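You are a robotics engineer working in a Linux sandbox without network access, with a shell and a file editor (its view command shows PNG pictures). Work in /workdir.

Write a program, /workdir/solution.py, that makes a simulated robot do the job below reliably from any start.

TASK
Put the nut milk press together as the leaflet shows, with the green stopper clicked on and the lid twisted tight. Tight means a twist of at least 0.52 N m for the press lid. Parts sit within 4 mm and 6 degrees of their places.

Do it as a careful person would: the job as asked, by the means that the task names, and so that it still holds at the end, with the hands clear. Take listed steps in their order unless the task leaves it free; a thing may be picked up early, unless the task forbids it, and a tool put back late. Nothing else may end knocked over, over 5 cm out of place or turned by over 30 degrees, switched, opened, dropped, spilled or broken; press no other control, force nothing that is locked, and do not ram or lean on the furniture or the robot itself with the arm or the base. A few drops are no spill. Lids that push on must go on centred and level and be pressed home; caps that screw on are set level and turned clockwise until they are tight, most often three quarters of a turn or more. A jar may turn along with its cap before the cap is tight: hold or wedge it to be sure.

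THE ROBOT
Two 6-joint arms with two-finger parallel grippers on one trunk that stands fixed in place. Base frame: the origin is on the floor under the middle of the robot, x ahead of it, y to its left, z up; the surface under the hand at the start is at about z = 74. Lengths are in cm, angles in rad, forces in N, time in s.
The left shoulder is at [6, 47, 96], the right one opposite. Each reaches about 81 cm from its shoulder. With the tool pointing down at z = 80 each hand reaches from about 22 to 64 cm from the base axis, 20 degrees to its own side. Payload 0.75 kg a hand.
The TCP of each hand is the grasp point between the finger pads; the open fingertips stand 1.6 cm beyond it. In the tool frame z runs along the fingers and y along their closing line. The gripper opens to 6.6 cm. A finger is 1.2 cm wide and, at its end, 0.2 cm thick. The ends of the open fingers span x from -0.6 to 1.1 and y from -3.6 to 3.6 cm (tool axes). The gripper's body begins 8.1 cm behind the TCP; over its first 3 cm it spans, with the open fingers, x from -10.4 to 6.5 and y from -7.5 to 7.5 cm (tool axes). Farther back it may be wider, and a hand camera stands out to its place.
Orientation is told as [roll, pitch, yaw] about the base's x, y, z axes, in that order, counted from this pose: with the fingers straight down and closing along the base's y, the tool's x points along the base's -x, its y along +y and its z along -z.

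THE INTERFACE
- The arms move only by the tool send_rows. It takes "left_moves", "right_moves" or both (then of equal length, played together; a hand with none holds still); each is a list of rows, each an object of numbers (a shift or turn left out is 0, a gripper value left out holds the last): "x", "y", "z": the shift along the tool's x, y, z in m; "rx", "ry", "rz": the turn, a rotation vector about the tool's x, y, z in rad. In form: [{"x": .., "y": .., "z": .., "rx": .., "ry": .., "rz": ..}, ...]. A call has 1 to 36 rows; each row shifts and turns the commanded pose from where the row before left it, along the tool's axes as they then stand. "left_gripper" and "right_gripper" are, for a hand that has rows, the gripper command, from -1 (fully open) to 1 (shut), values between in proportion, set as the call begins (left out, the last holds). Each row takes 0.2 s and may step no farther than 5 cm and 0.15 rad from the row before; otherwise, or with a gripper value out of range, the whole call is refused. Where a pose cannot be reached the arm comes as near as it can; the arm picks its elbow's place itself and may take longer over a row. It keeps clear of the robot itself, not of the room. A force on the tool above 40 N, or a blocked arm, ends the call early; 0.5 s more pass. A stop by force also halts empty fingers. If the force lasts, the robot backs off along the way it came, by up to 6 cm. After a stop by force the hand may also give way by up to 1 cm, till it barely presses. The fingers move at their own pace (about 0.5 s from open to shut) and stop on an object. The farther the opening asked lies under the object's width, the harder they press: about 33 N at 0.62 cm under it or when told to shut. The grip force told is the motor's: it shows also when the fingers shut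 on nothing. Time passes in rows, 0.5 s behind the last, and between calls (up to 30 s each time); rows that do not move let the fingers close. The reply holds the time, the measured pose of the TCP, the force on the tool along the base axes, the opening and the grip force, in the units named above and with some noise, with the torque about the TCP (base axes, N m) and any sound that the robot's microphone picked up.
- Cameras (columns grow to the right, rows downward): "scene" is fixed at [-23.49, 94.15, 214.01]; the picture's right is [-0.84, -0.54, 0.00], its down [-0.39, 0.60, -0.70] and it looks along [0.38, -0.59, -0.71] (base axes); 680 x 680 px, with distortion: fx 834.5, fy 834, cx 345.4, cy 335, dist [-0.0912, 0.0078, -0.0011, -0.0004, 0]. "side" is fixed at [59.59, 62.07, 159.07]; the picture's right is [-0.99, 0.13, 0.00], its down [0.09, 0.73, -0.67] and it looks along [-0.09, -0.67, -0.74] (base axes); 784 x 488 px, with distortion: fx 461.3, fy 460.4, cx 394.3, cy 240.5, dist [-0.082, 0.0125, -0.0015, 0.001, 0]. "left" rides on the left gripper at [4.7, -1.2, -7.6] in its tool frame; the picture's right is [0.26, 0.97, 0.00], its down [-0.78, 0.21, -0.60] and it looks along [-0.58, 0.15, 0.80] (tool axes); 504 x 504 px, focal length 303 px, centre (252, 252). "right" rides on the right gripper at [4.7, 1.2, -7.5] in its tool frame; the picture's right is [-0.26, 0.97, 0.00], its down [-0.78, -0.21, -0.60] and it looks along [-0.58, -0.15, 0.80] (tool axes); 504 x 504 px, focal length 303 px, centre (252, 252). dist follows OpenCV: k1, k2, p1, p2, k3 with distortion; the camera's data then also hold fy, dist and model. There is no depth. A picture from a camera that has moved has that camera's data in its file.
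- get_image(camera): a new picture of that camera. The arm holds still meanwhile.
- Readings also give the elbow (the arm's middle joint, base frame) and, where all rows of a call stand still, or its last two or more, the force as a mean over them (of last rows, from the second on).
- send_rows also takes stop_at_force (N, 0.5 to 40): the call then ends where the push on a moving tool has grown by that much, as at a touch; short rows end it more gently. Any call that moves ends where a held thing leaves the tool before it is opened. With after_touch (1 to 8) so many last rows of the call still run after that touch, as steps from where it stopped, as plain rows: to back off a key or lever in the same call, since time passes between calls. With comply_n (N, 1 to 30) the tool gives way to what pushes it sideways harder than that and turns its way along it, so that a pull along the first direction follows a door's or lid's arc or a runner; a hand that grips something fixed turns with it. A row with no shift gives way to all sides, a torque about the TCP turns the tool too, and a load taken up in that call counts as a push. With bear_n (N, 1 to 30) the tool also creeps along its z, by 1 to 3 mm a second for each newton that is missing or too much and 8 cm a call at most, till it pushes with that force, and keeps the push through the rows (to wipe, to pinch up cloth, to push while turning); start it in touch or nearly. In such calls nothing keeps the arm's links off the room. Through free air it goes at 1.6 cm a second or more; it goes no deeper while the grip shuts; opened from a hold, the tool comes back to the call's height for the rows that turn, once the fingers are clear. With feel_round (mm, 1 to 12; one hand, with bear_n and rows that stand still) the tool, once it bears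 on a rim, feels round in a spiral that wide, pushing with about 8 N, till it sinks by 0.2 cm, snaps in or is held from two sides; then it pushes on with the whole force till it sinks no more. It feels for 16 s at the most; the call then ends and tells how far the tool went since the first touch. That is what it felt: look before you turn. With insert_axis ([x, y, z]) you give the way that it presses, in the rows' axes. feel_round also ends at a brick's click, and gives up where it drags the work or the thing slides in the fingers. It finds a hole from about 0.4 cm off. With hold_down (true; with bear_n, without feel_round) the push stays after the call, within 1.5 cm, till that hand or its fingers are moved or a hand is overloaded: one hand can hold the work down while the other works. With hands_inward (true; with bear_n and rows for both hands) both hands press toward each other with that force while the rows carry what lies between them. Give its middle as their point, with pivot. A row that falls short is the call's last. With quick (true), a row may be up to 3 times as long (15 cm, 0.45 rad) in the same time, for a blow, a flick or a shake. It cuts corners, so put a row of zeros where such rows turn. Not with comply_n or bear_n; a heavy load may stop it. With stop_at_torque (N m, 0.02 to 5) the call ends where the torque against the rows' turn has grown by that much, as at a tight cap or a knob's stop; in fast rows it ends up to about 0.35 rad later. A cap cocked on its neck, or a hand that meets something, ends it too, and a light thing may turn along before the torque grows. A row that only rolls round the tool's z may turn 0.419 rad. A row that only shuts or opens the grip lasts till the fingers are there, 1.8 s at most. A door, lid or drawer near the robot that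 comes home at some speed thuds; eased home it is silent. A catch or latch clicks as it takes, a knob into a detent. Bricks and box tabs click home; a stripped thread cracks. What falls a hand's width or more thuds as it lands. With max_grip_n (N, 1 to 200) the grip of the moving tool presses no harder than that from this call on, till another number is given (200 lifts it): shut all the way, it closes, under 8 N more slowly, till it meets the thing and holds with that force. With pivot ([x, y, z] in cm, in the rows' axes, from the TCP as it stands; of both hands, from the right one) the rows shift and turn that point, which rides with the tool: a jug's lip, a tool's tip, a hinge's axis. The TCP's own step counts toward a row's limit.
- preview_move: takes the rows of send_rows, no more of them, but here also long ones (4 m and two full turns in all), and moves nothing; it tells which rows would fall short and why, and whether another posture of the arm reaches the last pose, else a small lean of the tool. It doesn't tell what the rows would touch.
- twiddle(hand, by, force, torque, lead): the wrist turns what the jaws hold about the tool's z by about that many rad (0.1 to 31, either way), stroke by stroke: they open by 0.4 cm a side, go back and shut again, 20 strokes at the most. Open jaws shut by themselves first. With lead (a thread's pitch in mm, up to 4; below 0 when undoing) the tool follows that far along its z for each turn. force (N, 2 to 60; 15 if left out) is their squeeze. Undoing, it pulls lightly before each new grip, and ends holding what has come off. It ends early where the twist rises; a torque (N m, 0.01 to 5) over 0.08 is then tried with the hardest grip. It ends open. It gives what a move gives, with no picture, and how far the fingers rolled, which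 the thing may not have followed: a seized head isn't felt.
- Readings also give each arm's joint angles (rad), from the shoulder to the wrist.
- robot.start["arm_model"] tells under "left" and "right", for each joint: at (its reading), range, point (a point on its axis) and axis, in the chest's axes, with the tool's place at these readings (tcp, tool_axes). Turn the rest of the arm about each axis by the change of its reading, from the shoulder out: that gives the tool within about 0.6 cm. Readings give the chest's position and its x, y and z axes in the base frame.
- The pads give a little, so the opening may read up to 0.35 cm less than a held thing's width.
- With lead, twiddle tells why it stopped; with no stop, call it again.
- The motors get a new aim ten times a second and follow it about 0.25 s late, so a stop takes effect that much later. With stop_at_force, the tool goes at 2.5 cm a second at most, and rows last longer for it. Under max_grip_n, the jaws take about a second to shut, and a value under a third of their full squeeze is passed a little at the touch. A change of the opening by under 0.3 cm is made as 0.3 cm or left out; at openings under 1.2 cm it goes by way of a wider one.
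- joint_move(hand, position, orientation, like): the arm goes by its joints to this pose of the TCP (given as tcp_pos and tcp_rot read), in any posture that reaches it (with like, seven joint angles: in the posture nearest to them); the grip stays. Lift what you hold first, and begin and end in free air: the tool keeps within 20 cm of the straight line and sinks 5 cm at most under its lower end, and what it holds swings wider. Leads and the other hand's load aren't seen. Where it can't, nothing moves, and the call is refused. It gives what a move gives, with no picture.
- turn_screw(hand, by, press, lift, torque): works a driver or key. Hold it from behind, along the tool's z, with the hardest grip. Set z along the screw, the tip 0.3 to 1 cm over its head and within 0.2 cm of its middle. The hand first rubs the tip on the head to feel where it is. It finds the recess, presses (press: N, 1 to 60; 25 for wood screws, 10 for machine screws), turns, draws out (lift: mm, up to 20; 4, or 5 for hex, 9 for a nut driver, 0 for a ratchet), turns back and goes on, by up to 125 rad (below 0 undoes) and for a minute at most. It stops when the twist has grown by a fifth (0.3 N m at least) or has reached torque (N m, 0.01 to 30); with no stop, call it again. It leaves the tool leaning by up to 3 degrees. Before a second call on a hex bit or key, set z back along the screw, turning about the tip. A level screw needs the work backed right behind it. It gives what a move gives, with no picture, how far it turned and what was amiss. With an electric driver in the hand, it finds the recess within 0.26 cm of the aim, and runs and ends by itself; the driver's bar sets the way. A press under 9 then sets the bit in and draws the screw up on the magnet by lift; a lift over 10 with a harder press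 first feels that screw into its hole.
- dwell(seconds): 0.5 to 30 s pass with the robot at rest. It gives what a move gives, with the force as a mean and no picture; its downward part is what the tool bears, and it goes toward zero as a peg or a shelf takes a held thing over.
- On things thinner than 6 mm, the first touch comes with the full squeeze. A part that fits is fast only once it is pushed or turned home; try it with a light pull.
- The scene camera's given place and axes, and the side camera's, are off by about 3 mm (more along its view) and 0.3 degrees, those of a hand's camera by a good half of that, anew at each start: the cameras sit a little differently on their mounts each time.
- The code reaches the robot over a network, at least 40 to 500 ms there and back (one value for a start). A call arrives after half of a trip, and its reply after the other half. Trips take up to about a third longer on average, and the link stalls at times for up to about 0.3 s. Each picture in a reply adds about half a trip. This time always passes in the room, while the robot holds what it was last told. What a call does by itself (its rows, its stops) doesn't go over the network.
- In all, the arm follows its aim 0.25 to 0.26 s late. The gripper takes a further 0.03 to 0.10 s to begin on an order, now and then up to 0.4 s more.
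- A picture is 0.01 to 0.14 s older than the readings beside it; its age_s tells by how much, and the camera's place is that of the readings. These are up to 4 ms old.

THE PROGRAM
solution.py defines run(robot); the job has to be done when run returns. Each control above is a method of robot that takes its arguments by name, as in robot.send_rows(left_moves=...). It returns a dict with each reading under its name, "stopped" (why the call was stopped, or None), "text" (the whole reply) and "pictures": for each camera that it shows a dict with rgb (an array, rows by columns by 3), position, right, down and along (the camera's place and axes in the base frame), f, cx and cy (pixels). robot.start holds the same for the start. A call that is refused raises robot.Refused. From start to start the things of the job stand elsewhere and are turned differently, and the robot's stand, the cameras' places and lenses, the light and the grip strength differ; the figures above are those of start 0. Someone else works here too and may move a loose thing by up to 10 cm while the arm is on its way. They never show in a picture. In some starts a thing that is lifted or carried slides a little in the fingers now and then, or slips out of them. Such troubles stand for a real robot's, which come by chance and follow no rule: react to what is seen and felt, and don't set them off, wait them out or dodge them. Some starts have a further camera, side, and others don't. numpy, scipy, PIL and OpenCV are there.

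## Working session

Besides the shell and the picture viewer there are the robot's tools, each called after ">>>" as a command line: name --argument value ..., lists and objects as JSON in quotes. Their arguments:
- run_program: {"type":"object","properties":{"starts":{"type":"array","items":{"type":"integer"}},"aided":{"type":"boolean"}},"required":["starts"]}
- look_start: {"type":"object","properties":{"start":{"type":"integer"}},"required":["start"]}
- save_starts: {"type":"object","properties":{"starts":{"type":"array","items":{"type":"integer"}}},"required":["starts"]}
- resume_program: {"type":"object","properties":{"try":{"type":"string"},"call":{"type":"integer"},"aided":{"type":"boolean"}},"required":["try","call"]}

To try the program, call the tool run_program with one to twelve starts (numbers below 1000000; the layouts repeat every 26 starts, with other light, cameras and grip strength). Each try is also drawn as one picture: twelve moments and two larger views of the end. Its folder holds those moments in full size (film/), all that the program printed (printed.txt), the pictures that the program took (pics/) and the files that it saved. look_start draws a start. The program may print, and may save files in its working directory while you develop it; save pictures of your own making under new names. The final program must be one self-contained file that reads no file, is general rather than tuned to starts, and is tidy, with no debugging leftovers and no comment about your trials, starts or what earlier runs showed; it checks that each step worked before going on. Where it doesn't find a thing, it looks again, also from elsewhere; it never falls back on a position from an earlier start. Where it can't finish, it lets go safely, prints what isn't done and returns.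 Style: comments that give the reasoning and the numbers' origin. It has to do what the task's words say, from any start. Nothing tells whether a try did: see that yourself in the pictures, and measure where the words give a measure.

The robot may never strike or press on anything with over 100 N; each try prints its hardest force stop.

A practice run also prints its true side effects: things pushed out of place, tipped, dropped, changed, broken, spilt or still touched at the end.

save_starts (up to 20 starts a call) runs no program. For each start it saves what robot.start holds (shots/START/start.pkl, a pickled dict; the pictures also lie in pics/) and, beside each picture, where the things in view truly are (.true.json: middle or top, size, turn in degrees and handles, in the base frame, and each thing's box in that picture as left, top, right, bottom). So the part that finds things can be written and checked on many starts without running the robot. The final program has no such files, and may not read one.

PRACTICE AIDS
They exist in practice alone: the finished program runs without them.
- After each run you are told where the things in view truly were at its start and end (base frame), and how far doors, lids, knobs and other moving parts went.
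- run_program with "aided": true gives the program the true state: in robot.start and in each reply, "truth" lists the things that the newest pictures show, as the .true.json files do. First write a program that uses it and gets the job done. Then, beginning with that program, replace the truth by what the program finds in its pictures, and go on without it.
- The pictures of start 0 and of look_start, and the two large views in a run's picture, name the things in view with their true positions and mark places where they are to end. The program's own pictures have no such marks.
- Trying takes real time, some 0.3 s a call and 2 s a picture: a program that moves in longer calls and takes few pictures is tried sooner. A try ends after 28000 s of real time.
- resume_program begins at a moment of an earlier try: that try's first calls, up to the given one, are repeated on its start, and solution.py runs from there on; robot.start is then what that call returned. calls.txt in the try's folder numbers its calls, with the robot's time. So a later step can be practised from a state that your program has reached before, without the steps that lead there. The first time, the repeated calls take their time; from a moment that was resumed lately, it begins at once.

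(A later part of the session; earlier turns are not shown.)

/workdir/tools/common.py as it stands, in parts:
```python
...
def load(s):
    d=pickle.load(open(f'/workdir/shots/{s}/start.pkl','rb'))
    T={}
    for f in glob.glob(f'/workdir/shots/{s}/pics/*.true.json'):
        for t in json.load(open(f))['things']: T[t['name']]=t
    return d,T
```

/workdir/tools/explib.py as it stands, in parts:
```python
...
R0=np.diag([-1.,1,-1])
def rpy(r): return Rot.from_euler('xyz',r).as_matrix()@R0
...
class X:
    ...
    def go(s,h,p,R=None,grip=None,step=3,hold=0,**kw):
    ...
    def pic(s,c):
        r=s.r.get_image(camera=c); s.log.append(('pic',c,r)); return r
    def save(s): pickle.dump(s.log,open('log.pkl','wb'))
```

>>> run_program --starts '[1]' --aided true

```text
start 1: the program ran to its end; ended at 19 s after 20 calls; force stops 0; side effects: none; picture: runs/002_start1/film.png
truly, at the start (base frame, cm): milk cup middle [43.0, -28.3, 78.2], turned -93.0 degrees; pulp cup middle [44.9, 52.0, 78.2], turned -90.0 degrees; press bowl middle [63.9, 43.6, 77.9], turned -90.0 degrees; wiper cage middle [47.9, 41.5, 77.4], turned -90.0 degrees; cone strainer middle [62.8, -14.9, 77.6], turned -93.0 degrees; auger middle [63.1, -28.4, 78.1], turned -93.0 degrees; pusher middle [53.1, -27.9, 77.7], turned -93.0 degrees; spout stopper middle [55.4, 34.1, 75.5], turned -90.0 degrees; press lid middle [49.3, -15.2, 77.8], turned -93.0 degrees; milk press motor base middle [55.5, 13.0, 80.6], turned -90.0 degrees; milk press fittings tray middle [54.0, -20.4, 74.5], turned -93.0 degrees
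truly, at the end (base frame, cm): milk cup middle [43.0, -28.3, 78.2], turned -93.0 degrees; pulp cup middle [44.9, 52.0, 78.2], turned -90.0 degrees; press bowl middle [63.9, 43.6, 77.9], turned -90.0 degrees; wiper cage middle [47.9, 41.5, 77.4], turned -90.0 degrees; cone strainer middle [62.8, -14.9, 77.6], turned -93.0 degrees; auger middle [63.1, -28.4, 78.1], turned -93.0 degrees; pusher middle [53.1, -27.9, 77.7], turned -93.0 degrees; spout stopper middle [55.4, 34.1, 75.5], turned -90.0 degrees; press lid middle [49.3, -15.2, 77.8], turned -93.0 degrees; milk press fittings tray middle [54.0, -20.4, 74.5], turned -93.0 degrees; milk press parts tray middle [55.4, 43.6, 74.5], turned -90.0 degrees; brown gift box lid flap middle [31.5, -48.9, 74.1], turned to 0.0 degrees (shut 90.0, open 0.0); milk press motor base middle [55.5, 13.0, 80.6], turned -90.0 degrees; brown gift box right lid wing middle [41.5, -58.2, 74.1], turned to 0.0 degrees (shut 90.0, open 0.0)
truly, parts that move: brown gift box lid flap turns from 90 (shut) to 0 (open) degrees: 0 at the start, 0 to 0 on the way, 0 at the end; brown gift box right lid wing turns from 90 (shut) to 0 (open) degrees: 0 at the start, 0 to 0 on the way, 0 at the end
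['Refused', 'start']
 left t 1.3 cmd [ 34.35   7.99 102.57] err [0.01 0.02 0.01] [ 0.1 -0.1 -0. ] F [-1.5, 1.8, -1.4] [-0.11, -0.04, 0.02] w 6.61 None []
time: 1.3
left_tcp_pos: [34.36, 8.01, 102.58]
left_tcp_rot: [0.016, 0.009, -0.004]
left_force: [-1.5, 1.8, -1.4]
left_mean force: [-1.79, 2.2, -1.4]
left_torque: [-0.11, -0.04, 0.02]
left_gripper_width: 6.61
left_gripper_force: 0.0
left_joint angles: [0.942, 0.461, 0.0, 1.033, -0.002, 1.667, 0.939]
left_elbow: [17.0, 31.9, 120.19]
right_tcp_pos: [30.71, -17.46, 110.1]
right_tcp_rot: [-0.011, 0.011, 0.001]
right_force: [-0.2, 0.2, 0.1]
right_mean force: [0.32, 0.48, 0.54]
right_torque: [-0.06, 0.04, -0.02]
right_gripper_width: 6.61
right_gripper_force: 0.0
right_joint angles: [0.874, 0.11, 0.0, 1.295, 0.002, 1.751, 0.871]
right_elbow: [11.9, -39.9, 125.21]
left joints allow a turn about the tool's z of: [3.84, -2.094]
chest position: [0.0, 0.02, 96.0]
chest axes: [[1.0, 0.0, 0.0], [0.0, 1.0, 0.0], [0.0, 0.0, 1.0]]
 left t 2.5 cmd [ 34.35   7.99 102.57] err [0.01 0.02 0.02] [ 0.1 -0.1 -0. ] F [-1.0, 1.9, -1.6] [-0.12, -0.03, -0.03] w 6.61 None []
 left t 4.6 cmd [ 52.  13. 106.] err [0.01 0.05 0.18] [-0.3  0.3  0.2] F [-4.3, 4.0, -2.0] [-0.1, -0.08, 0.01] w 6.61 None []
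taken ['stopped', 'text', 'taken', 'truth', 'pictures']
 left t 6.0 cmd [ 66.  23. 103.] err [-9.48 -6.3   2.24] [0.5 5.1 0.6] F [-1.8, 0.7, -0.1] [0.09, 0.07, 0.03] w 6.61 None []
 left t 7.1 cmd [ 66.  13. 103.] err [-9.51  3.44  2.12] [0.5 5.  0.2] F [-2.0, 1.1, -0.6] [-0.05, -0.01, 0.0] w 6.61 None []
 left t 8.2 cmd [ 66.   3. 103.] err [-9.67 13.15  2.08] [ 0.5  5.  -0. ] F [-1.7, 0.2, 1.1] [-0.04, 0.02, -0.03] w 6.61 None []
 left t 10.0 cmd [61.  3. 94.] err [-10.1   13.24   1.35] [1.1 5.6 0.2] F [5.3, -4.4, 0.0] [0.1, 0.02, 0.01] w 6.61 None []
 left t 11.7 cmd [61. 13. 94.] err [-10.03  13.14   1.74] [0.6 5.6 0.4] F [4.7, -3.0, 0.0] [0.05, 0.08, 0.01] w 6.61 None []
 left t 13.3 cmd [61. 23. 94.] err [-10.13  13.13   1.9 ] [0.3 5.7 0.3] F [4.2, -0.3, 0.4] [0.03, 0.13, -0.03] w 6.61 None []
 left t 16.0 cmd [ 45.  42. 100.] err [-9.55 12.95  3.45] [-0.8  4.5  0. ] F [3.4, 0.3, 0.7] [0.01, -0.11, 0.0] w 6.61 None []
 right t 18.3 cmd [ 45. -22. 100.] err [-0.25 -0.13  0.29] [-0.1  0.5 -0.2] F [-3.0, -2.0, -0.6] [-0.1, 0.06, -0.03] w 6.61 None []
```

```bash
cd /workdir; ls runs/*; ls runs/002_start1/pics; cat runs/002_start1/calls.txt | cut -c1-250; python3 -c "
import pickle
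L=pickle.load(open('runs/002_start1/log.pkl','rb'))
for k,a,r in L[3:9]:
    if k=='go': print(a[1],[l for l in r['text'].split('\n') if not l.startswith(('right_','chest'))]); print([k for k in r])
"
```

```text
calls.txt
film
film.png
log.pkl
pics
printed.txt
solution.py
000_left.json
000_left.png
000_right.json
000_right.png
000_scene.json
000_scene.png
000_side.json
000_side.png
004_left.json
004_left.png
007_left.json
007_left.png
009_left.json
009_left.png
011_left.json
011_left.png
013_left.json
013_left.png
016_left.json
016_left.png
018_left.json
018_left.png
020_left.json
020_left.png
023_right.json
023_right.png
1 1.3 s send_rows
2 2.5 s send_rows
3 4.6 s send_rows
4 4.7 s get_image
5 6.0 s send_rows
6 6.2 s get_image
7 7.1 s send_rows
8 7.3 s get_image
9 8.2 s send_rows
10 8.4 s get_image
11 10.0 s send_rows
12 10.1 s get_image
13 11.7 s send_rows
14 11.8 s get_image
15 13.3 s send_rows
16 13.5 s get_image
17 16.0 s send_rows
18 16.2 s get_image
19 18.3 s send_rows
20 18.4 s get_image
[52, 13, 106] ['time: 4.6', 'left_tcp_pos: [52.01, 13.05, 106.18]', 'left_tcp_rot: [-0.007, -0.257, -0.169]', 'left_force: [-4.3, 4.0, -2.0]', 'left_torque: [-0.1, -0.08, 0.01]', 'left_gripper_width: 6.61', 'left_gripper_force: 0.1', 'left_joint angles: [0.675, 0.777, 0.0, 0.374, -0.119, 1.763, 0.469]', 'left_elbow: [25.71, 31.2, 113.2]', "left joints allow a turn about the tool's z of: [3.491, -2.443]"]
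['stopped', 'text', 'time', 'left_tcp_pos', 'left_tcp_rot', 'left_force', 'left_torque', 'left_gripper_width', 'left_gripper_force', 'left_joint angles', 'left_elbow', 'right_tcp_pos', 'right_tcp_rot', 'right_force', 'right_torque', 'right_gripper_width', 'right_gripper_force', 'right_joint angles', 'right_elbow', "left joints allow a turn about the tool's z of", 'chest position', 'chest axes', 'truth', 'pictures']
[66, 23, 103] ['time: 6.0', 'left_tcp_pos: [56.52, 16.7, 105.24]', 'left_tcp_rot: [-0.007, -0.295, -0.162]', 'left_force: [-1.8, 0.7, -0.1]', 'left_torque: [0.09, 0.07, 0.03]', 'left_gripper_width: 6.61', 'left_gripper_force: 0.0', 'left_joint angles: [0.578, 0.855, 0.0, 0.262, -0.112, 1.751, 0.379]', 'left_elbow: [28.22, 32.52, 111.2]', 'left hand out of reach, approached as far as the arm can: row 3 (row 3: the arm is stretched; short by 3.0 cm and 0.017 rad)', "left joints allow a turn about the tool's z of: [3.316, -2.618]"]
['stopped', 'text', 'time', 'left_tcp_pos', 'left_tcp_rot', 'left_force', 'left_torque', 'left_gripper_width', 'left_gripper_force', 'left_joint angles', 'left_elbow', 'left hand out of reach, approached as far as the arm can', 'right_tcp_pos', 'right_tcp_rot', 'right_force', 'right_torque', 'right_gripper_width', 'right_gripper_force', 'right_joint angles', 'right_elbow', "left joints allow a turn about the tool's z of", 'chest position', 'chest axes', 'truth', 'pictures']
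[66, 13, 103] ['time: 7.1', 'left_tcp_pos: [56.49, 16.44, 105.12]', 'left_tcp_rot: [-0.007, -0.297, -0.168]', 'left_force: [-2.0, 1.1, -0.6]', 'left_torque: [-0.05, -0.01, 0.0]', 'left_gripper_width: 6.61', 'left_gripper_force: 0.0', 'left_joint angles: [0.581, 0.867, 0.0, 0.241, -0.113, 1.758, 0.375]', 'left_elbow: [28.27, 32.3, 110.91]', 'left hand out of reach, approached as far as the arm can: row 1 (row 1: the arm is stretched; short by 2.3 cm and 0.0 rad)', "left joints allow a turn about the tool's z of: [3.316, -2.618]"]
['stopped', 'text', 'time', 'left_tcp_pos', 'left_tcp_rot', 'left_force', 'left_torque', 'left_gripper_width', 'left_gripper_force', 'left_joint angles', 'left_elbow', 'left hand out of reach, approached as far as the arm can', 'right_tcp_pos', 'right_tcp_rot', 'right_force', 'right_torque', 'right_gripper_width', 'right_gripper_force', 'right_joint angles', 'right_elbow', "left joints allow a turn about the tool's z of", 'chest position', 'chest axes', 'truth', 'pictures']
```

```bash
cd /workdir; cat > tools/mont.py <<'E'
import sys,cv2,numpy as np
# usage: mont.py out cols scale files...  (file[:x0,y0,x1,y1]) 
out,cols,sc=sys.argv[1],int(sys.argv[2]),float(sys.argv[3])
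ims=[]
for f in sys.argv[4:]:
    crop=None
    if ':' in f: f,c=f.split(':'); crop=list(map(int,c.split(',')))
    im=cv2.imread(f)
    if crop: im=im[crop[1]:crop[3],crop[0]:crop[2]]
    if sc<0: im=im[::-1,::-1]
    im=cv2.resize(im,None,fx=abs(sc),fy=abs(sc),interpolation=cv2.INTER_CUBIC if abs(sc)>1 else cv2.INTER_AREA)
    cv2.putText(im,f.split('/')[-1][:-4],(3,12),0,0.45,(0,255,255),1)
    ims.append(im)
h=max(i.shape[0] for i in ims);w=max(i.shape[1] for i in ims)
W=np.zeros((h*((len(ims)+cols-1)//cols),w*cols,3),np.uint8)
for k,i in enumerate(ims): W[k//cols*h:k//cols*h+i.shape[0],k%cols*w:k%cols*w+i.shape[1]]=i
cv2.imwrite(out,W)
E
cd runs/002_start1/pics; python3 /workdir/tools/mont.py /tmp/a.png 2 -1.5 007_left.png 013_left.png 016_left.png 023_right.png
```

```text
(no output)
```

View /tmp/a.png

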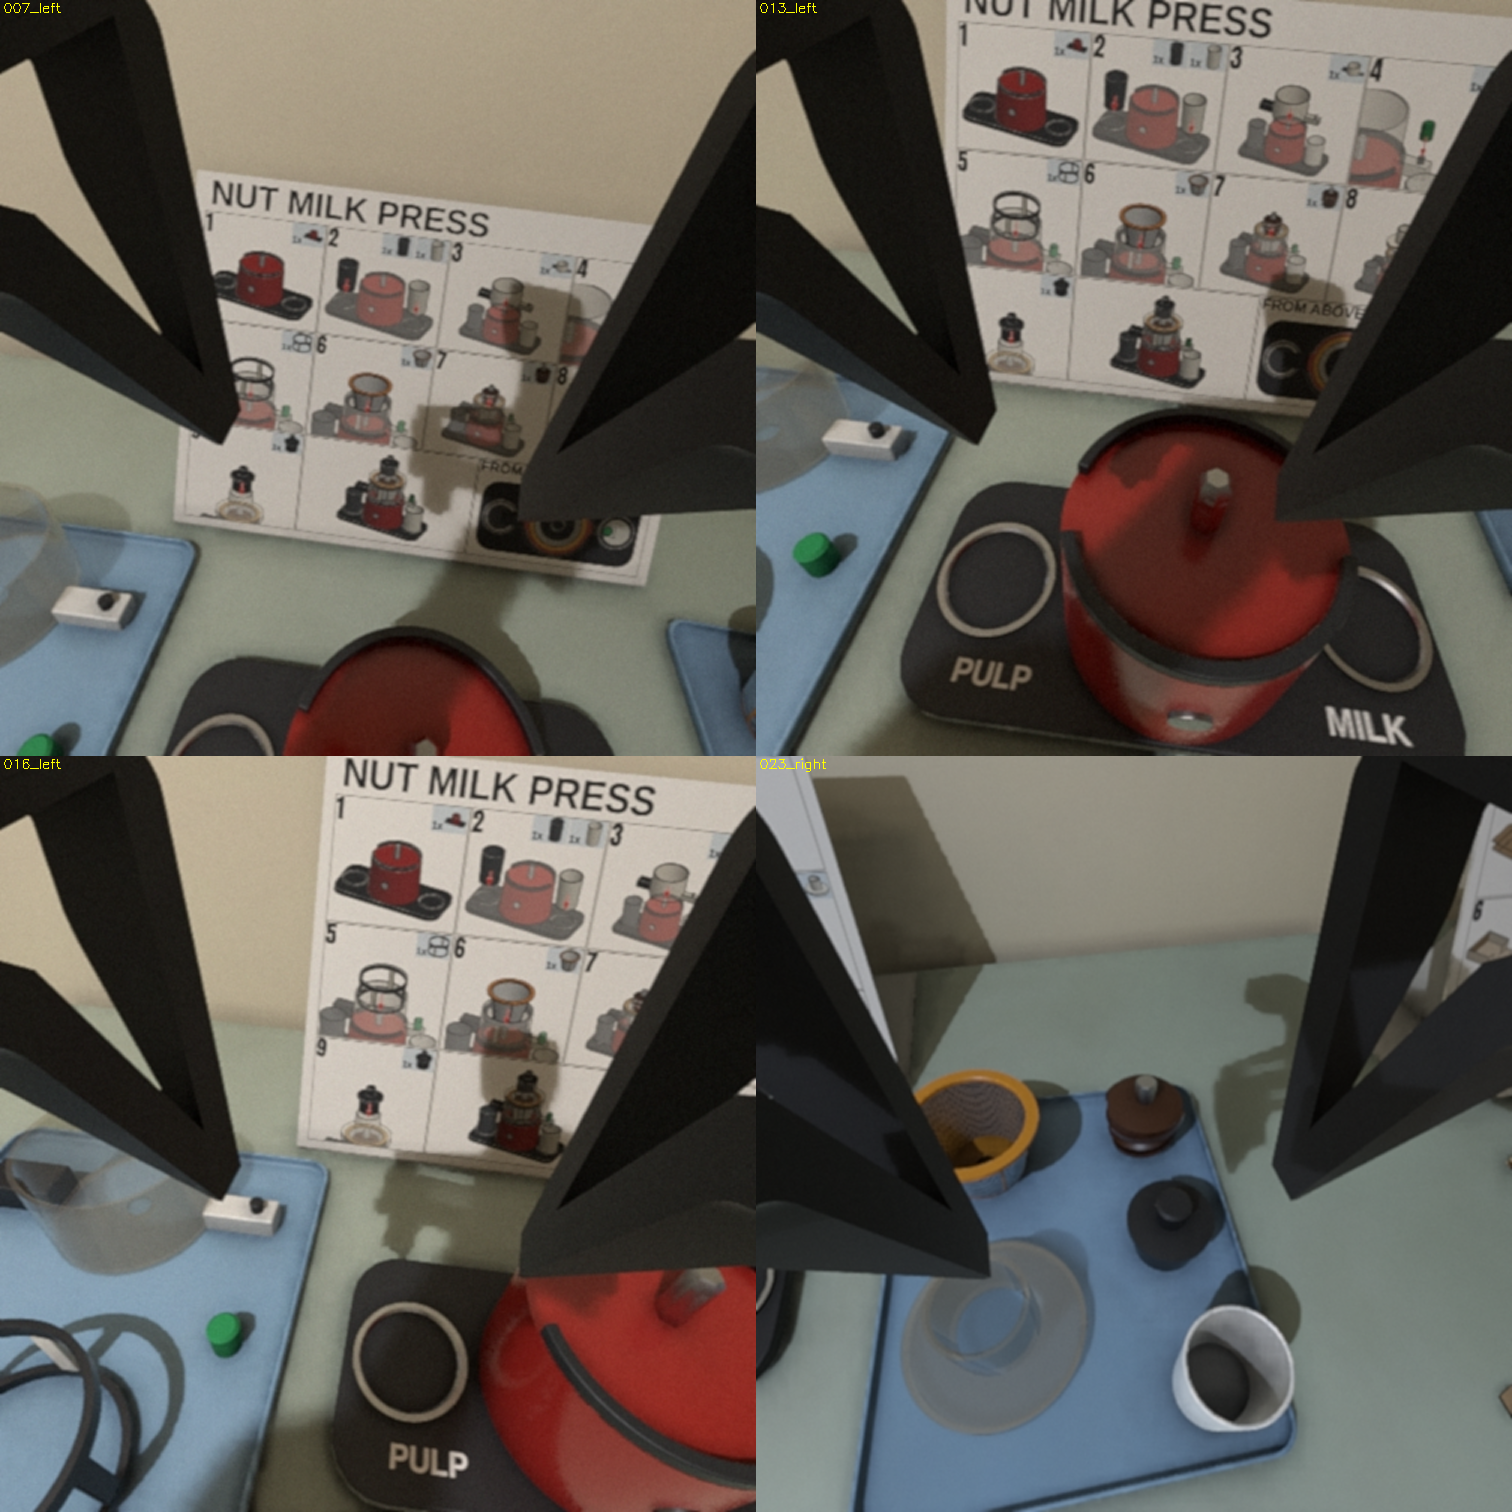

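```bash
cd /workdir; cat >> tools/explib.py <<'E'
SH={'left':np.array([6,47,96.]),'right':np.array([6,-47,96.])}
SG={'left':-1,'right':1}
LU,LF,LT,A0=30.585,30.0,19.97,0.196
def Rz(a): c,s=np.cos(a),np.sin(a); return np.array([[c,-s,0],[s,c,0],[0,0,1.]])
def Ry(a): c,s=np.cos(a),np.sin(a); return np.array([[c,0,s],[0,1.,0],[-s,0,c]])
def Rx(a): c,s=np.cos(a),np.sin(a); return np.array([[1.,0,0],[0,c,-s],[0,s,c]])
def fk(h,q):
    g=SG[h]; A=Rz(g*q[0]); e=SH[h]+A@Ry(q[1]+A0)[:,2]*LU; B=A@Ry(q[1]+q[3]); w=e+B[:,2]*LF
    R=B@Rz(g*q[4])@Ry(q[5])@Rz(g*q[6]); return w+R[:,2]*LT,R
def ik(h,p,R):
    g=SG[h]; w=np.array(p)-R[:,2]*LT-SH[h]; d=np.linalg.norm(w)
    if d>60.3: return None
    a=np.arctan2(w[1],w[0]); b=np.arccos((d*d-LU*LU-LF*LF)/(2*LU*LF))
    u=np.arctan2(np.hypot(w[0],w[1]),w[2])-np.arctan2(LF*np.sin(b),LU+LF*np.cos(b))
    M=(Rz(a)@Ry(u+b)).T@R
    q=np.array([g*a,u-A0,0,b+A0,g*np.arctan2(M[1,2],M[0,2]),np.arccos(M[2,2]),g*np.arctan2(M[2,1],-M[2,0])])
    if q[1]>1.2 or q[5]>2.17 or abs(q[6])>3.0 or abs(q[4])>2: return None
    return q
def lean(az,tilt,spin=0): return Rz(np.radians(az))@Ry(-np.radians(tilt))@R0@Rz(np.radians(spin))
def camT(h):
    g=SG[h]; C=np.array([[-0.259*g,0.966,0],[-0.775,-0.208*g,-0.597],[-0.577,-0.155*g,0.802]]).T
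    u,_,v=np.linalg.svd(C); return np.array([4.7,1.2*g,-7.55]),u@v
def lookpose(h,target,dist,R,up=0.2):
    t,C=camT(h); d=R@C@np.array([0,-up,1]); d/=np.linalg.norm(d)
    return np.array(target)-d*dist-R@t
def look(x,h,target,dist,R,up=0.2,zmin=88,pic=True):
    p=lookpose(h,target,dist,R,up)
    q=ik(h,p,R)
    low=min((p+R@np.array(c))[2] for c in [(0,0,1.6),(6.5,7.5,-8.1),(6.5,-7.5,-8.1),(-10.4,4,-8.1),(-10.4,-4,-8.1)])
    if q is None or low<zmin: print('skip',h,target,p.round(1),q,low); return
    if x is None: print('ok',h,p.round(1),q.round(2)); return
    x.go(h,p,R,hold=1)
    if pic: x.pic(h)
E
cat > /tmp/prog.py <<'E'
def prog(x):
    L,Rr='left','right'
    # base, left parts
    look(x,L,[55.5,13,83],24,lean(-35,5))
    look(x,L,[55.5,13,83],22,lean(-35,35),zmin=84)
    look(x,L,[55.5,13,83],22,lean(0,40),zmin=82)
    look(x,L,[55.5,13,83],24,lean(0,10))
    look(x,L,[48,41.5,77],22,lean(0,-10),zmin=84)
    look(x,L,[48,41.5,77],18,lean(40,10),zmin=83)
    look(x,L,[48,41.5,77],20,lean(10,25),zmin=82.5)
    look(x,L,[45,52,78],20,lean(10,25),zmin=82.5)
    look(x,L,[45,52,78],20,lean(10,-15),zmin=82.5)
    look(x,L,[64,43.6,77],24,lean(0,0),zmin=84)
    look(x,L,[64,43.6,77],20,lean(0,15),zmin=84)
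    look(x,L,[64,50,77],18,lean(-40,15),zmin=83)
    look(x,L,[64,36,77],16,lean(0,10),zmin=82.3)
    look(x,L,[64,36,77],16,lean(50,15),zmin=82)
    look(x,L,[55.4,34,76],16,lean(50,5),zmin=82)
    look(x,L,[55.4,34,76],32,lean(0,5),zmin=82)
    # right parts
    look(x,Rr,[49.3,-15.2,77],24,lean(30,-10),zmin=84)
    look(x,Rr,[49.3,-15.2,77],18,lean(30,15),zmin=82.5)
    look(x,Rr,[49.3,-15.2,77],22,lean(0,35),zmin=79)
    look(x,Rr,[49.3,-15.2,77],25,lean(0,20),zmin=79)
    look(x,Rr,[43,-28.3,78],20,lean(20,20),zmin=83)
    look(x,Rr,[53,-28,78],18,lean(20,0),zmin=83)
    look(x,Rr,[53,-28,78],16,lean(80,25),zmin=80)
    look(x,Rr,[58,-28,78],17,lean(80,45),zmin=77)
    look(x,Rr,[63,-28.4,78],15,lean(80,30),zmin=79)
    look(x,Rr,[63,-28.4,78],18,lean(40,0),zmin=83)
    look(x,Rr,[62.8,-15,78],19,lean(30,0),zmin=83)
    look(x,Rr,[62.8,-15,78],15,lean(30,5),up=0.35,zmin=82.5)
    look(x,Rr,[62.8,-15,78],22,lean(0,20),zmin=83)
    look(x,Rr,[54,-20,78],35,lean(20,10),zmin=83)
    if x is None: return
    # grippers seen by each other
    x.go(Rr,[35,-15,100],lean(90,40),hold=1)
    x.go(L,[35,8,92],lean(0,0),hold=1); x.pic(Rr)
    x.go(L,[35,8,92],lean(-90,0),hold=1); x.pic(Rr)
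    x.go(L,[35,8,92],lean(-90,0),grip=1,hold=3); x.pic(Rr); x.pic(L)
    x.go(Rr,[35,-25,100],lean(20,10),hold=1)
    # leaflet, camera on top
    x.go(L,[45,30,106],lean(-20,60,0),grip=-1)
    x.go(L,[45,30,106],lean(-20,60,85))
    x.go(L,[45,30,106],lean(-20,60,165))
    for t in ([80,24,90],[80,14,90],[80,3,90],[76,3,83],[76,13,83]):
        look(x,L,t,24 if t[2]>85 else 27,lean(-25,78 if t[2]>85 else 66,165),up=0.1,zmin=88)
def run(robot):
    x=X(robot); prog(x); x.save()
E
cat tools/explib.py /tmp/prog.py > solution.py; python3 -c "
from solution import *
import pickle
for k,a,r in pickle.load(open('runs/002_start1/log.pkl','rb'))[:12]:
    if k=='go': p,R=fk('left',r['left_joint angles']); print((p-r['left_tcp_pos']).round(2),np.abs(R-rpy(r['left_tcp_rot'])).max().round(4))
prog(None)
for t in ([80,24,90],[80,14,90],[80,3,90],[76,3,83],[76,13,83]):
        look(None,'left',t,24 if t[2]>85 else 27,lean(-25,78 if t[2]>85 else 66,165),up=0.1,zmin=88)
"
```

```text
[ 0.02  0.03 -0.03] 0.0013
[ 0.02  0.03 -0.04] 0.0013
[ 0.04  0.07 -0.07] 0.0028
[-0.03 -0.01 -0.01] 0.0017
[0.   0.06 0.04] 0.0015
[-0.02 -0.04  0.09] 0.0011
[-0.    0.02 -0.  ] 0.0021
ok left [49.4 15.5 96.6] [ 0.63  0.6   0.    1.   -0.    1.46  0.02]
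ok left [46.  18.1 90.6] [ 0.63  0.24  0.    1.92 -0.03  0.37  0.04]
ok left [44.2 11.8 89.6] [ 0.95  0.43  0.    1.7  -0.86  0.76  1.51]
ok left [47.9 11.5 96. ] [ 0.75  0.62  0.    0.99 -0.12  1.4   0.76]
ok left [45.8 40.3 89.9] [0.15 0.37 0.   1.62 0.03 1.32 0.15]
ok left [45.3 38.2 85.1] [ 0.29  0.29  0.    1.93 -0.2   0.83  1.12]
ok left [40.6 39.2 85. ] [ 0.34  0.07  0.    2.35 -0.57  0.4   1.  ]
ok left [37.6 49.7 86. ] [-0.05 -0.09  0.    2.5  -0.17  0.3   0.28]
ok left [44.5 50.9 89.1] [-0.11  0.39  0.    1.64  0.02  1.38  0.06]
ok left [58.8 42.1 91.1] [ 0.09  0.67  0.    1.05 -0.    1.42  0.09]
ok left [57.8 42.6 86.2] [ 0.09  0.52  0.    1.52 -0.03  0.84  0.11]
ok left [59.7 52.5 84.7] [-0.18  0.66  0.    1.33  0.24  1.   -0.99]
skip left [64, 36, 77] [60.9 35.4 83.5] [ 0.22134151  0.74696921  0.          1.19309886 -0.04444007  1.03160202
  0.24091381] 81.89485622912156
skip left [64, 36, 77] [62.1 32.8 83.2] [ 0.33068679  0.87945019  0.          0.9637651  -0.26073856  1.21382155
  1.28454568] 81.63127876825918
skip left [55.4, 34, 76] [54.2 31.7 82.7] [ 0.33933665  0.66113537  0.          1.37314488 -0.09274026  1.0783969
  1.25468597] 81.12118087848532
ok left [45.  31.6 96.5] [ 0.39  0.19  0.    1.65 -0.04  1.22  0.4 ]
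ok right [ 46.2 -15.3  91.8] [0.66 0.75 0.   0.9  0.02 1.66 0.14]
ok right [ 44.7 -17.   84.7] [ 0.68  0.46  0.    1.68 -0.06  0.74  0.19]
ok right [ 38.6 -14.   84.6] [ 1.    0.4   0.    1.92 -0.89  0.67  1.67]
ok right [ 38.9 -13.6  89.2] [ 0.91  0.35  0.    1.71 -0.35  0.89  1.11]
ok right [ 36.1 -29.7  86.7] [ 0.56  0.01  0.    2.32 -0.16  0.48  0.34]
ok right [ 50.1 -28.2  86.7] [0.4  0.54 0.   1.44 0.   1.16 0.05]
ok right [ 51.6 -32.5  83.5] [ 0.14  0.52  0.    1.67  0.55  0.89 -1.59]
ok right [ 56.1 -34.9  81.9] [-0.04  0.72  0.    1.53  0.96  1.03 -2.01]
ok right [ 61.8 -32.6  82.4] [ 0.09  0.85  0.    1.11  0.57  1.1  -1.55]
ok right [ 60.4 -29.6  86.7] [ 0.31  0.91  0.    0.77  0.    1.47 -0.39]
skip right [62.8, -15, 78] [ 59.6 -15.8  87.6] None 86.01950467081845
skip right [62.8, -15, 78] [ 62.6 -15.1  84.8] None 83.17831582081425
ok right [ 54.4 -13.8  88.1] [ 0.67  0.72  0.    1.11 -0.25  1.05  0.77]
ok right [ 40.1 -22.2 100. ] [ 0.65  0.11  0.    1.64 -0.06  1.22  0.32]
skip left [80, 24, 90] [71.3 32.3 99. ] None 89.87297916114149
skip left [80, 14, 90] [71.3 22.3 99. ] None 89.87297916114149
skip left [80, 3, 90] [71.3 11.3 99. ] None 89.87297916114149
ok left [67.9 11.8 96.5] [ 0.54  0.74  0.    1.16 -0.8   0.14 -2.04]
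skip left [76, 13, 83] [67.9 21.8 96.5] None 89.63997857673726
```

```bash
cd /workdir; python3 - <<'E'
s=open('/tmp/prog.py').read()
s=s.replace("16,lean(0,10),zmin=82.3","17,lean(0,10),zmin=82.3").replace("16,lean(50,15),zmin=82","16,lean(50,15),zmin=81").replace("16,lean(50,5),zmin=82","16,lean(50,5),zmin=81")
s=s.replace("19,lean(30,0),zmin=83","19,lean(30,12),up=0,zmin=83").replace("15,lean(30,5),up=0.35,zmin=82.5","19,lean(30,22),up=0.55,zmin=82.5")
i=s.index("    for t in ([80"); j=s.index("def run")
s=s[:i]+"""    for p,t in (([67,29,97],66),([67.5,20,96.5],66),([67,11,96.5],66),([67,9,97],85),([69,20,97],85),([69,29,97],85)):
        print(ik(L,p,lean(-25,t,165))); x.go(L,p,lean(-25,t,165),hold=1); x.pic(L)
"""+s[j:]
open('/tmp/prog.py','w').write(s)
E
cat tools/explib.py /tmp/prog.py > solution.py; python3 -c "
from solution import *
prog(None)" | grep -E "skip|right"|tail -5
```

```text
ok right [ 60.4 -29.6  86.7] [ 0.31  0.91  0.    0.77  0.    1.47 -0.39]
skip right [62.8, -15, 78] [ 55.2 -17.4  84.2] [ 0.54335924  0.76073929  0.          1.14523104 -0.00480292  1.02622763
ok right [ 61.2 -16.6  89.3] [ 0.5   0.81  0.    0.91  0.01  1.04 -0.03]
ok right [ 54.4 -13.8  88.1] [ 0.67  0.72  0.    1.11 -0.25  1.05  0.77]
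ok right [ 40.1 -22.2 100. ] [ 0.65  0.11  0.    1.64 -0.06  1.22  0.32]
```

>>> run_program --starts '[1]' --aided true

```text
start 1: the program ran to its end; ended at 99 s after 82 calls; force stops 0; side effects: none; picture: runs/003_start1/film.png
truly, at the start (base frame, cm): milk cup middle [43.0, -28.3, 78.2], turned -93.0 degrees; pulp cup middle [44.9, 52.0, 78.2], turned -90.0 degrees; press bowl middle [63.9, 43.6, 77.9], turned -90.0 degrees; wiper cage middle [47.9, 41.5, 77.4], turned -90.0 degrees; cone strainer middle [62.8, -14.9, 77.6], turned -93.0 degrees; auger middle [63.1, -28.4, 78.1], turned -93.0 degrees; pusher middle [53.1, -27.9, 77.7], turned -93.0 degrees; spout stopper middle [55.4, 34.1, 75.5], turned -90.0 degrees; press lid middle [49.3, -15.2, 77.8], turned -93.0 degrees; milk press motor base middle [55.5, 13.0, 80.6], turned -90.0 degrees; milk press fittings tray middle [54.0, -20.4, 74.5], turned -93.0 degrees
truly, at the end (base frame, cm): milk cup middle [43.0, -28.3, 78.2], turned -93.0 degrees; pulp cup middle [44.9, 52.0, 78.2], turned -90.0 degrees; press bowl middle [63.9, 43.6, 77.9], turned -90.0 degrees; wiper cage middle [47.9, 41.5, 77.4], turned -90.0 degrees; cone strainer middle [62.8, -14.9, 77.6], turned -93.0 degrees; auger middle [63.1, -28.4, 78.1], turned -93.0 degrees; pusher middle [53.1, -27.9, 77.7], turned -93.0 degrees; spout stopper middle [55.4, 34.1, 75.5], turned -90.0 degrees; press lid middle [49.3, -15.2, 77.8], turned -93.0 degrees; milk press parts tray middle [55.4, 43.6, 74.5], turned -90.0 degrees; milk press fittings tray middle [54.0, -20.4, 74.5], turned -93.0 degrees; brown gift box lid flap middle [31.5, -48.9, 74.1], turned to 0.0 degrees (shut 90.0, open 0.0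); brown gift box lid middle [31.5, -58.5, 74.1], turned to 0.0 degrees (shut 90.0, open 0.0); brown gift box right lid wing middle [41.5, -58.2, 74.1], turned to 0.0 degrees (shut 90.0, open 0.0); milk press motor base middle [55.5, 13.0, 80.6], turned -90.0 degrees; brown gift box left lid wing middle [21.5, -58.2, 74.1], turned to 0.0 degrees (shut 90.0, open 0.0)
truly, parts that move: brown gift box lid flap turns from 90 (shut) to 0 (open) degrees: 0 at the start, 0 to 0 on the way, 0 at the end; brown gift box right lid wing turns from 90 (shut) to 0 (open) degrees: 0 at the start, 0 to 0 on the way, 0 at the end; brown gift box lid turns from 90 (shut) to 0 (open) degrees: 0 at the start, 0 to 0 on the way, 0 at the end; brown gift box left lid wing turns from 90 (shut) to 0 (open) degrees: 0 at the start, 0 to 0 on the way, 0 at the end
-17.4  84.2] [ 0.54335924  0.76073929  0.          1.14523104 -0.00480292  1.02622763
  0.02181692] 82.65606367231305
 right t 60.3 cmd [ 61.17 -16.55  89.27] err [-0.2   0.21 -1.75] [-0.4  1.8  0.5] F [5.6, 2.6, -0.5] [-0.01, 0.07, 0.0] w 6.61 None []
 right t 62.4 cmd [ 54.45 -13.76  88.08] err [ 0.01  0.1  -1.42] [-0.7  1.1  0.2] F [5.0, 3.7, -0.7] [0.13, -0.08, 0.03] w 6.61 None []
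 right t 64.9 cmd [ 40.11 -22.2  100.01] err [ 0.11  0.3  -0.35] [-0.   0.1 -0.2] F [3.4, 2.7, 0.2] [0.05, -0.07, -0.01] w 6.61 None []
 right t 68.2 cmd [ 35. -15. 100.] err [0.02 0.06 0.35] [ 0.2 -0.5  0.1] F [-1.3, -0.8, -0.2] [-0.02, -0.09, -0.04] w 6.61 None []
 left t 70.8 cmd [35.  8. 92.] err [-0.23  0.21  0.29] [-0.2 -0.1 -0.2] F [-2.2, 3.8, -1.2] [-0.07, -0.08, -0.02] w 6.61 None []
 left t 74.7 cmd [35.  8. 92.] err [-0.18  0.12  0.29] [-0.2 -0.   0.1] F [-2.1, 3.1, -1.1] [-0.06, -0.01, 0.04] w 6.61 None []
 left t 76.8 cmd [35.  8. 92.] err [-0.14  0.13  0.29] [-0.2 -0.1 -0.1] F [-1.0, 1.6, 0.2] [0.0, 0.03, -0.01] w 0.0 None []
 right t 80.3 cmd [ 35. -25. 100.] err [-0.21 -0.1  -0.02] [ 0.5 -0.   0.3] F [-2.2, -2.0, -1.0] [0.1, -0.07, 0.04] w 6.61 None []
 left t 83.9 cmd [ 45.  30. 106.] err [-0.01  0.01 -0.23] [-0.4  1.  -0.1] F [3.7, -1.4, 0.6] [0.03, 0.1, 0.04] w 6.58 None []
 left t 87.2 cmd [ 45.  30. 106.] err [ 0.07  0.15 -0.2 ] [-0.7  0.6  0.1] F [1.7, -0.5, -0.1] [-0.09, -0.06, -0.01] w 6.58 None []
 left t 90.2 cmd [ 45.  30. 106.] err [ 0.05  0.11 -0.18] [-0.7  0.6  0.1] F [1.5, -1.3, 1.2] [0.04, 0.11, 0.06] w 6.58 None []
[0.22741009 0.49081323 0.         1.58550601 1.95641424 0.20594377
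 1.35345543]
 left t 91.5 cmd [67. 29. 97.] err [-16.14   0.52   6.13] [1.6 4.7 4.1] F [-2.9, 1.1, 0.0] [0.07, 0.11, 0.0] w 6.58 None []
None
 left t 92.6 cmd [67.5 20.  96.5] err [-16.36   9.44   6.64] [1.4 4.7 4.1] F [-2.4, 1.2, -0.1] [0.02, 0.09, -0.03] w 6.58 None []
[ 0.56662617  0.72591128  0.          1.17977429 -0.94137225  0.14736325
 -1.89036853]
 left t 93.7 cmd [67.  11.  96.5] err [-15.87  18.04   6.68] [1.3 4.6 3.8] F [-3.0, 1.7, 0.0] [0.0, -0.01, 0.01] w 6.58 None []
None
 left t 95.5 cmd [67.  9. 97.] err [-15.4   17.81   7.42] [0.9 3.7 3.9] F [0.4, 1.2, 1.8] [0.07, 0.14, 0.0] w 6.58 None []
None
 left t 97.3 cmd [69. 20. 97.] err [-15.96  17.95   6.49] [1.1 4.8 3.9] F [1.7, -1.2, -0.5] [0.03, 0.09, 0.07] w 6.58 None []
None
 left t 99.0 cmd [69. 29. 97.] err [-17.01  17.73   6.56] [0.7 5.2 3.7] F [-0.7, -0.8, -0.8] [0.01, 0.09, 0.11] w 6.58 None []
```

```bash
cd /workdir; head -30 runs/003_start1/printed.txt | cut -c1-130; cd runs/003_start1/pics; ls *.png | tr '\n' ' '; python3 /workdir/tools/mont.py /tmp/a.jpg 4 -1 $(ls *_left.png | sed -n 2,17p); python3 /workdir/tools/mont.py /tmp/b.jpg 4 -1 $(ls *_right.png | sed -n 2,17p)
```

```text
 left t 2.1 cmd [49.39 15.49 96.63] err [-0.1   0.3   0.19] [-0.1  0.3  0.4] F [-4.6, 3.4, -0.4] [0.07, 0.01, 0.0] w 6.61 None []
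 left t 4.1 cmd [46.04 18.11 90.58] err [-0.12 -0.1  -0.55] [ 0.3  0.9 -0.2] F [3.0, -3.4, -1.5] [0.08, 0.05, -0.02] w 6.61 None [
 left t 6.4 cmd [44.2  11.76 89.62] err [-0.06  0.11  0.2 ] [-0.2 -0.1  0. ] F [-1.7, 2.8, -0.4] [-0.1, 0.01, -0.07] w 6.61 None [
 left t 8.5 cmd [47.9  11.54 96.02] err [-0.05 -0.03  0.12] [-0.3  0.   0.1] F [-4.4, 3.7, -1.3] [-0.05, -0.1, 0.0] w 6.61 None []
 left t 11.6 cmd [45.81 40.26 89.91] err [ 0.16 -0.24 -0.13] [-0.9  0.   0.3] F [3.0, 0.7, 1.3] [0.02, -0.15, 0.0] w 6.61 None []
 left t 14.0 cmd [45.28 38.18 85.11] err [-0.06 -0.16 -0.46] [-0.5  1.   0.1] F [3.9, -0.6, -0.8] [0.07, 0.11, 0.06] w 6.61 None [
 left t 16.3 cmd [40.61 39.16 85.03] err [ 0.05 -0.08 -0.26] [-0.3  0.4  0.1] F [2.5, -1.3, -1.9] [0.08, 0.07, 0.02] w 6.61 None [
 left t 18.2 cmd [37.61 49.66 86.03] err [ 0.16 -0.32 -0.2 ] [-1.   0.4 -0.2] F [3.3, -0.2, -0.4] [0.02, 0.11, 0.0] w 6.61 None []
 left t 20.5 cmd [44.46 50.87 89.09] err [-0.22 -0.32 -0.17] [-1.2 -0.1 -0.1] F [-4.1, 0.2, -0.2] [0.04, -0.12, -0.01] w 6.61 None
 left t 22.7 cmd [58.77 42.14 91.14] err [-0.33 -0.09 -0.25] [-1.1  0.3  0.2] F [-6.1, 0.1, -1.5] [-0.02, -0.08, -0.01] w 6.61 Non
 left t 24.4 cmd [57.83 42.58 86.24] err [-0.12 -0.13 -1.16] [-0.9  1.5  0.2] F [5.6, -0.9, -1.1] [-0.05, 0.12, 0.03] w 6.61 None 
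 left t 26.7 cmd [59.73 52.54 84.71] err [-0.26 -0.34 -0.36] [-0.9  0.3  0.1] F [-4.3, -0.9, -0.6] [0.07, -0.09, 0.01] w 6.61 None
 left t 29.0 cmd [60.35 35.31 84.29] err [-0.35 -0.29 -0.17] [-0.8  0.3 -0.3] F [-4.1, 1.6, 0.2] [-0.06, -0.1, 0.0] w 6.61 None []
 left t 31.6 cmd [62.1  32.84 83.18] err [-0.18 -0.09 -0.13] [-1.   0.4 -0.3] F [-5.9, 1.5, 0.1] [-0.08, -0.09, -0.02] w 6.61 None
 left t 33.3 cmd [54.23 31.7  82.72] err [-0.11 -0.07 -1.07] [-0.3  1.3  0.3] F [5.3, -2.3, -0.9] [0.04, 0.09, 0.0] w 6.61 None []
 left t 36.0 cmd [45.03 31.65 96.54] err [ 0.16 -0.06 -0.65] [-0.4  0.5 -0.1] F [4.9, -1.7, -0.2] [0.0, -0.12, -0.04] w 6.61 None 
 right t 38.9 cmd [ 46.24 -15.28  91.83] err [0.04 0.16 0.26] [ 0.1  0.3 -0. ] F [-3.4, -1.9, 0.5] [-0.01, 0.02, 0.0] w 6.61 None 
 right t 40.8 cmd [ 44.65 -16.96  84.71] err [ 0.08 -0.1  -0.78] [-0.7  1.1  0. ] F [4.1, 2.9, -0.9] [-0.07, 0.04, 0.02] w 6.61 No
 right t 43.0 cmd [ 38.62 -13.96  84.58] err [0.28 0.3  0.01] [ 0.2 -0.2 -0.2] F [1.6, 0.5, -0.4] [0.11, 0.04, 0.02] w 6.61 None [
 right t 44.7 cmd [ 38.86 -13.62  89.21] err [-0.24 -0.07 -1.1 ] [-1.2  0.7  0.1] F [0.7, -0.4, -2.4] [0.1, -0.07, 0.04] w 6.61 No
 right t 47.0 cmd [ 36.11 -29.72  86.67] err [ 0.1   0.31 -0.23] [-0.   0.5  0.1] F [2.4, 1.3, -1.3] [-0.05, 0.07, 0.03] w 6.61 No
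 right t 49.1 cmd [ 50.15 -28.19  86.72] err [-0.21  0.1   0.19] [ 0.4  0.2 -0. ] F [-4.1, -1.4, 0.5] [0.04, -0.08, 0.01] w 6.61 N
 right t 52.2 cmd [ 51.62 -32.49  83.45] err [0.12 0.24 0.33] [ 0.3 -0.4 -0.2] F [-1.3, 0.0, 0.6] [-0.07, -0.05, 0.01] w 6.61 None
 right t 53.9 cmd [ 56.08 -34.94  81.88] err [-0.21  0.33  0.11] [0.5 0.1 0.2] F [-3.6, 0.3, 0.6] [-0.12, -0.1, -0.07] w 6.61 None
 right t 55.6 cmd [ 61.79 -32.56  82.45] err [-0.2   0.21  0.03] [0.9 0.2 0.2] F [-5.2, -0.5, 0.3] [0.05, -0.07, -0.08] w 6.61 Non
 right t 58.2 cmd [ 60.38 -29.55  86.72] err [-0.1   0.12  0.06] [0.7 0.4 0.1] F [-5.5, -2.5, -0.2] [0.03, -0.03, 0.03] w 6.61 Non
skip right [62.8, -15, 78] [ 55.2 -17.4  84.2] [ 0.54335924  0.76073929  0.          1.14523104 -0.00480292  1.02622763
  0.02181692] 82.65606367231305
 right t 60.3 cmd [ 61.17 -16.55  89.27] err [-0.2   0.21 -1.75] [-0.4  1.8  0.5] F [5.6, 2.6, -0.5] [-0.01, 0.07, 0.0] w 6.61 Non
 right t 62.4 cmd [ 54.45 -13.76  88.08] err [ 0.01  0.1  -1.42] [-0.7  1.1  0.2] F [5.0, 3.7, -0.7] [0.13, -0.08, 0.03] w 6.61 No
000_left.png 000_right.png 000_scene.png 000_side.png 002_left.png 004_left.png 007_left.png 009_left.png 012_left.png 014_left.png 016_left.png 019_left.png 021_left.png 023_left.png 026_left.png 028_left.png 030_left.png 033_left.png 035_left.png 037_left.png 040_right.png 042_right.png 044_right.png 047_right.png 049_right.png 051_right.png 054_right.png 056_right.png 058_right.png 061_right.png 063_right.png 065_right.png 068_right.png 072_right.png 074_right.png 077_right.png 078_left.png 086_left.png 088_left.png 090_left.png 093_left.png 095_left.png 097_left.png 
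```

View /tmp/a.jpg

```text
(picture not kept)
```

View /tmp/b.jpg

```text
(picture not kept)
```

```bash
cd /workdir/runs/003_start1/pics; python3 /workdir/tools/mont.py /tmp/a.jpg 3 -2.5 063_right.png:240,200,504,504 042_right.png:140,60,404,364 044_right.png:110,40,374,344 072_right.png:160,190,424,494 077_right.png:160,190,424,494 002_left.png:140,250,404,504
```

```text
(no output)
```

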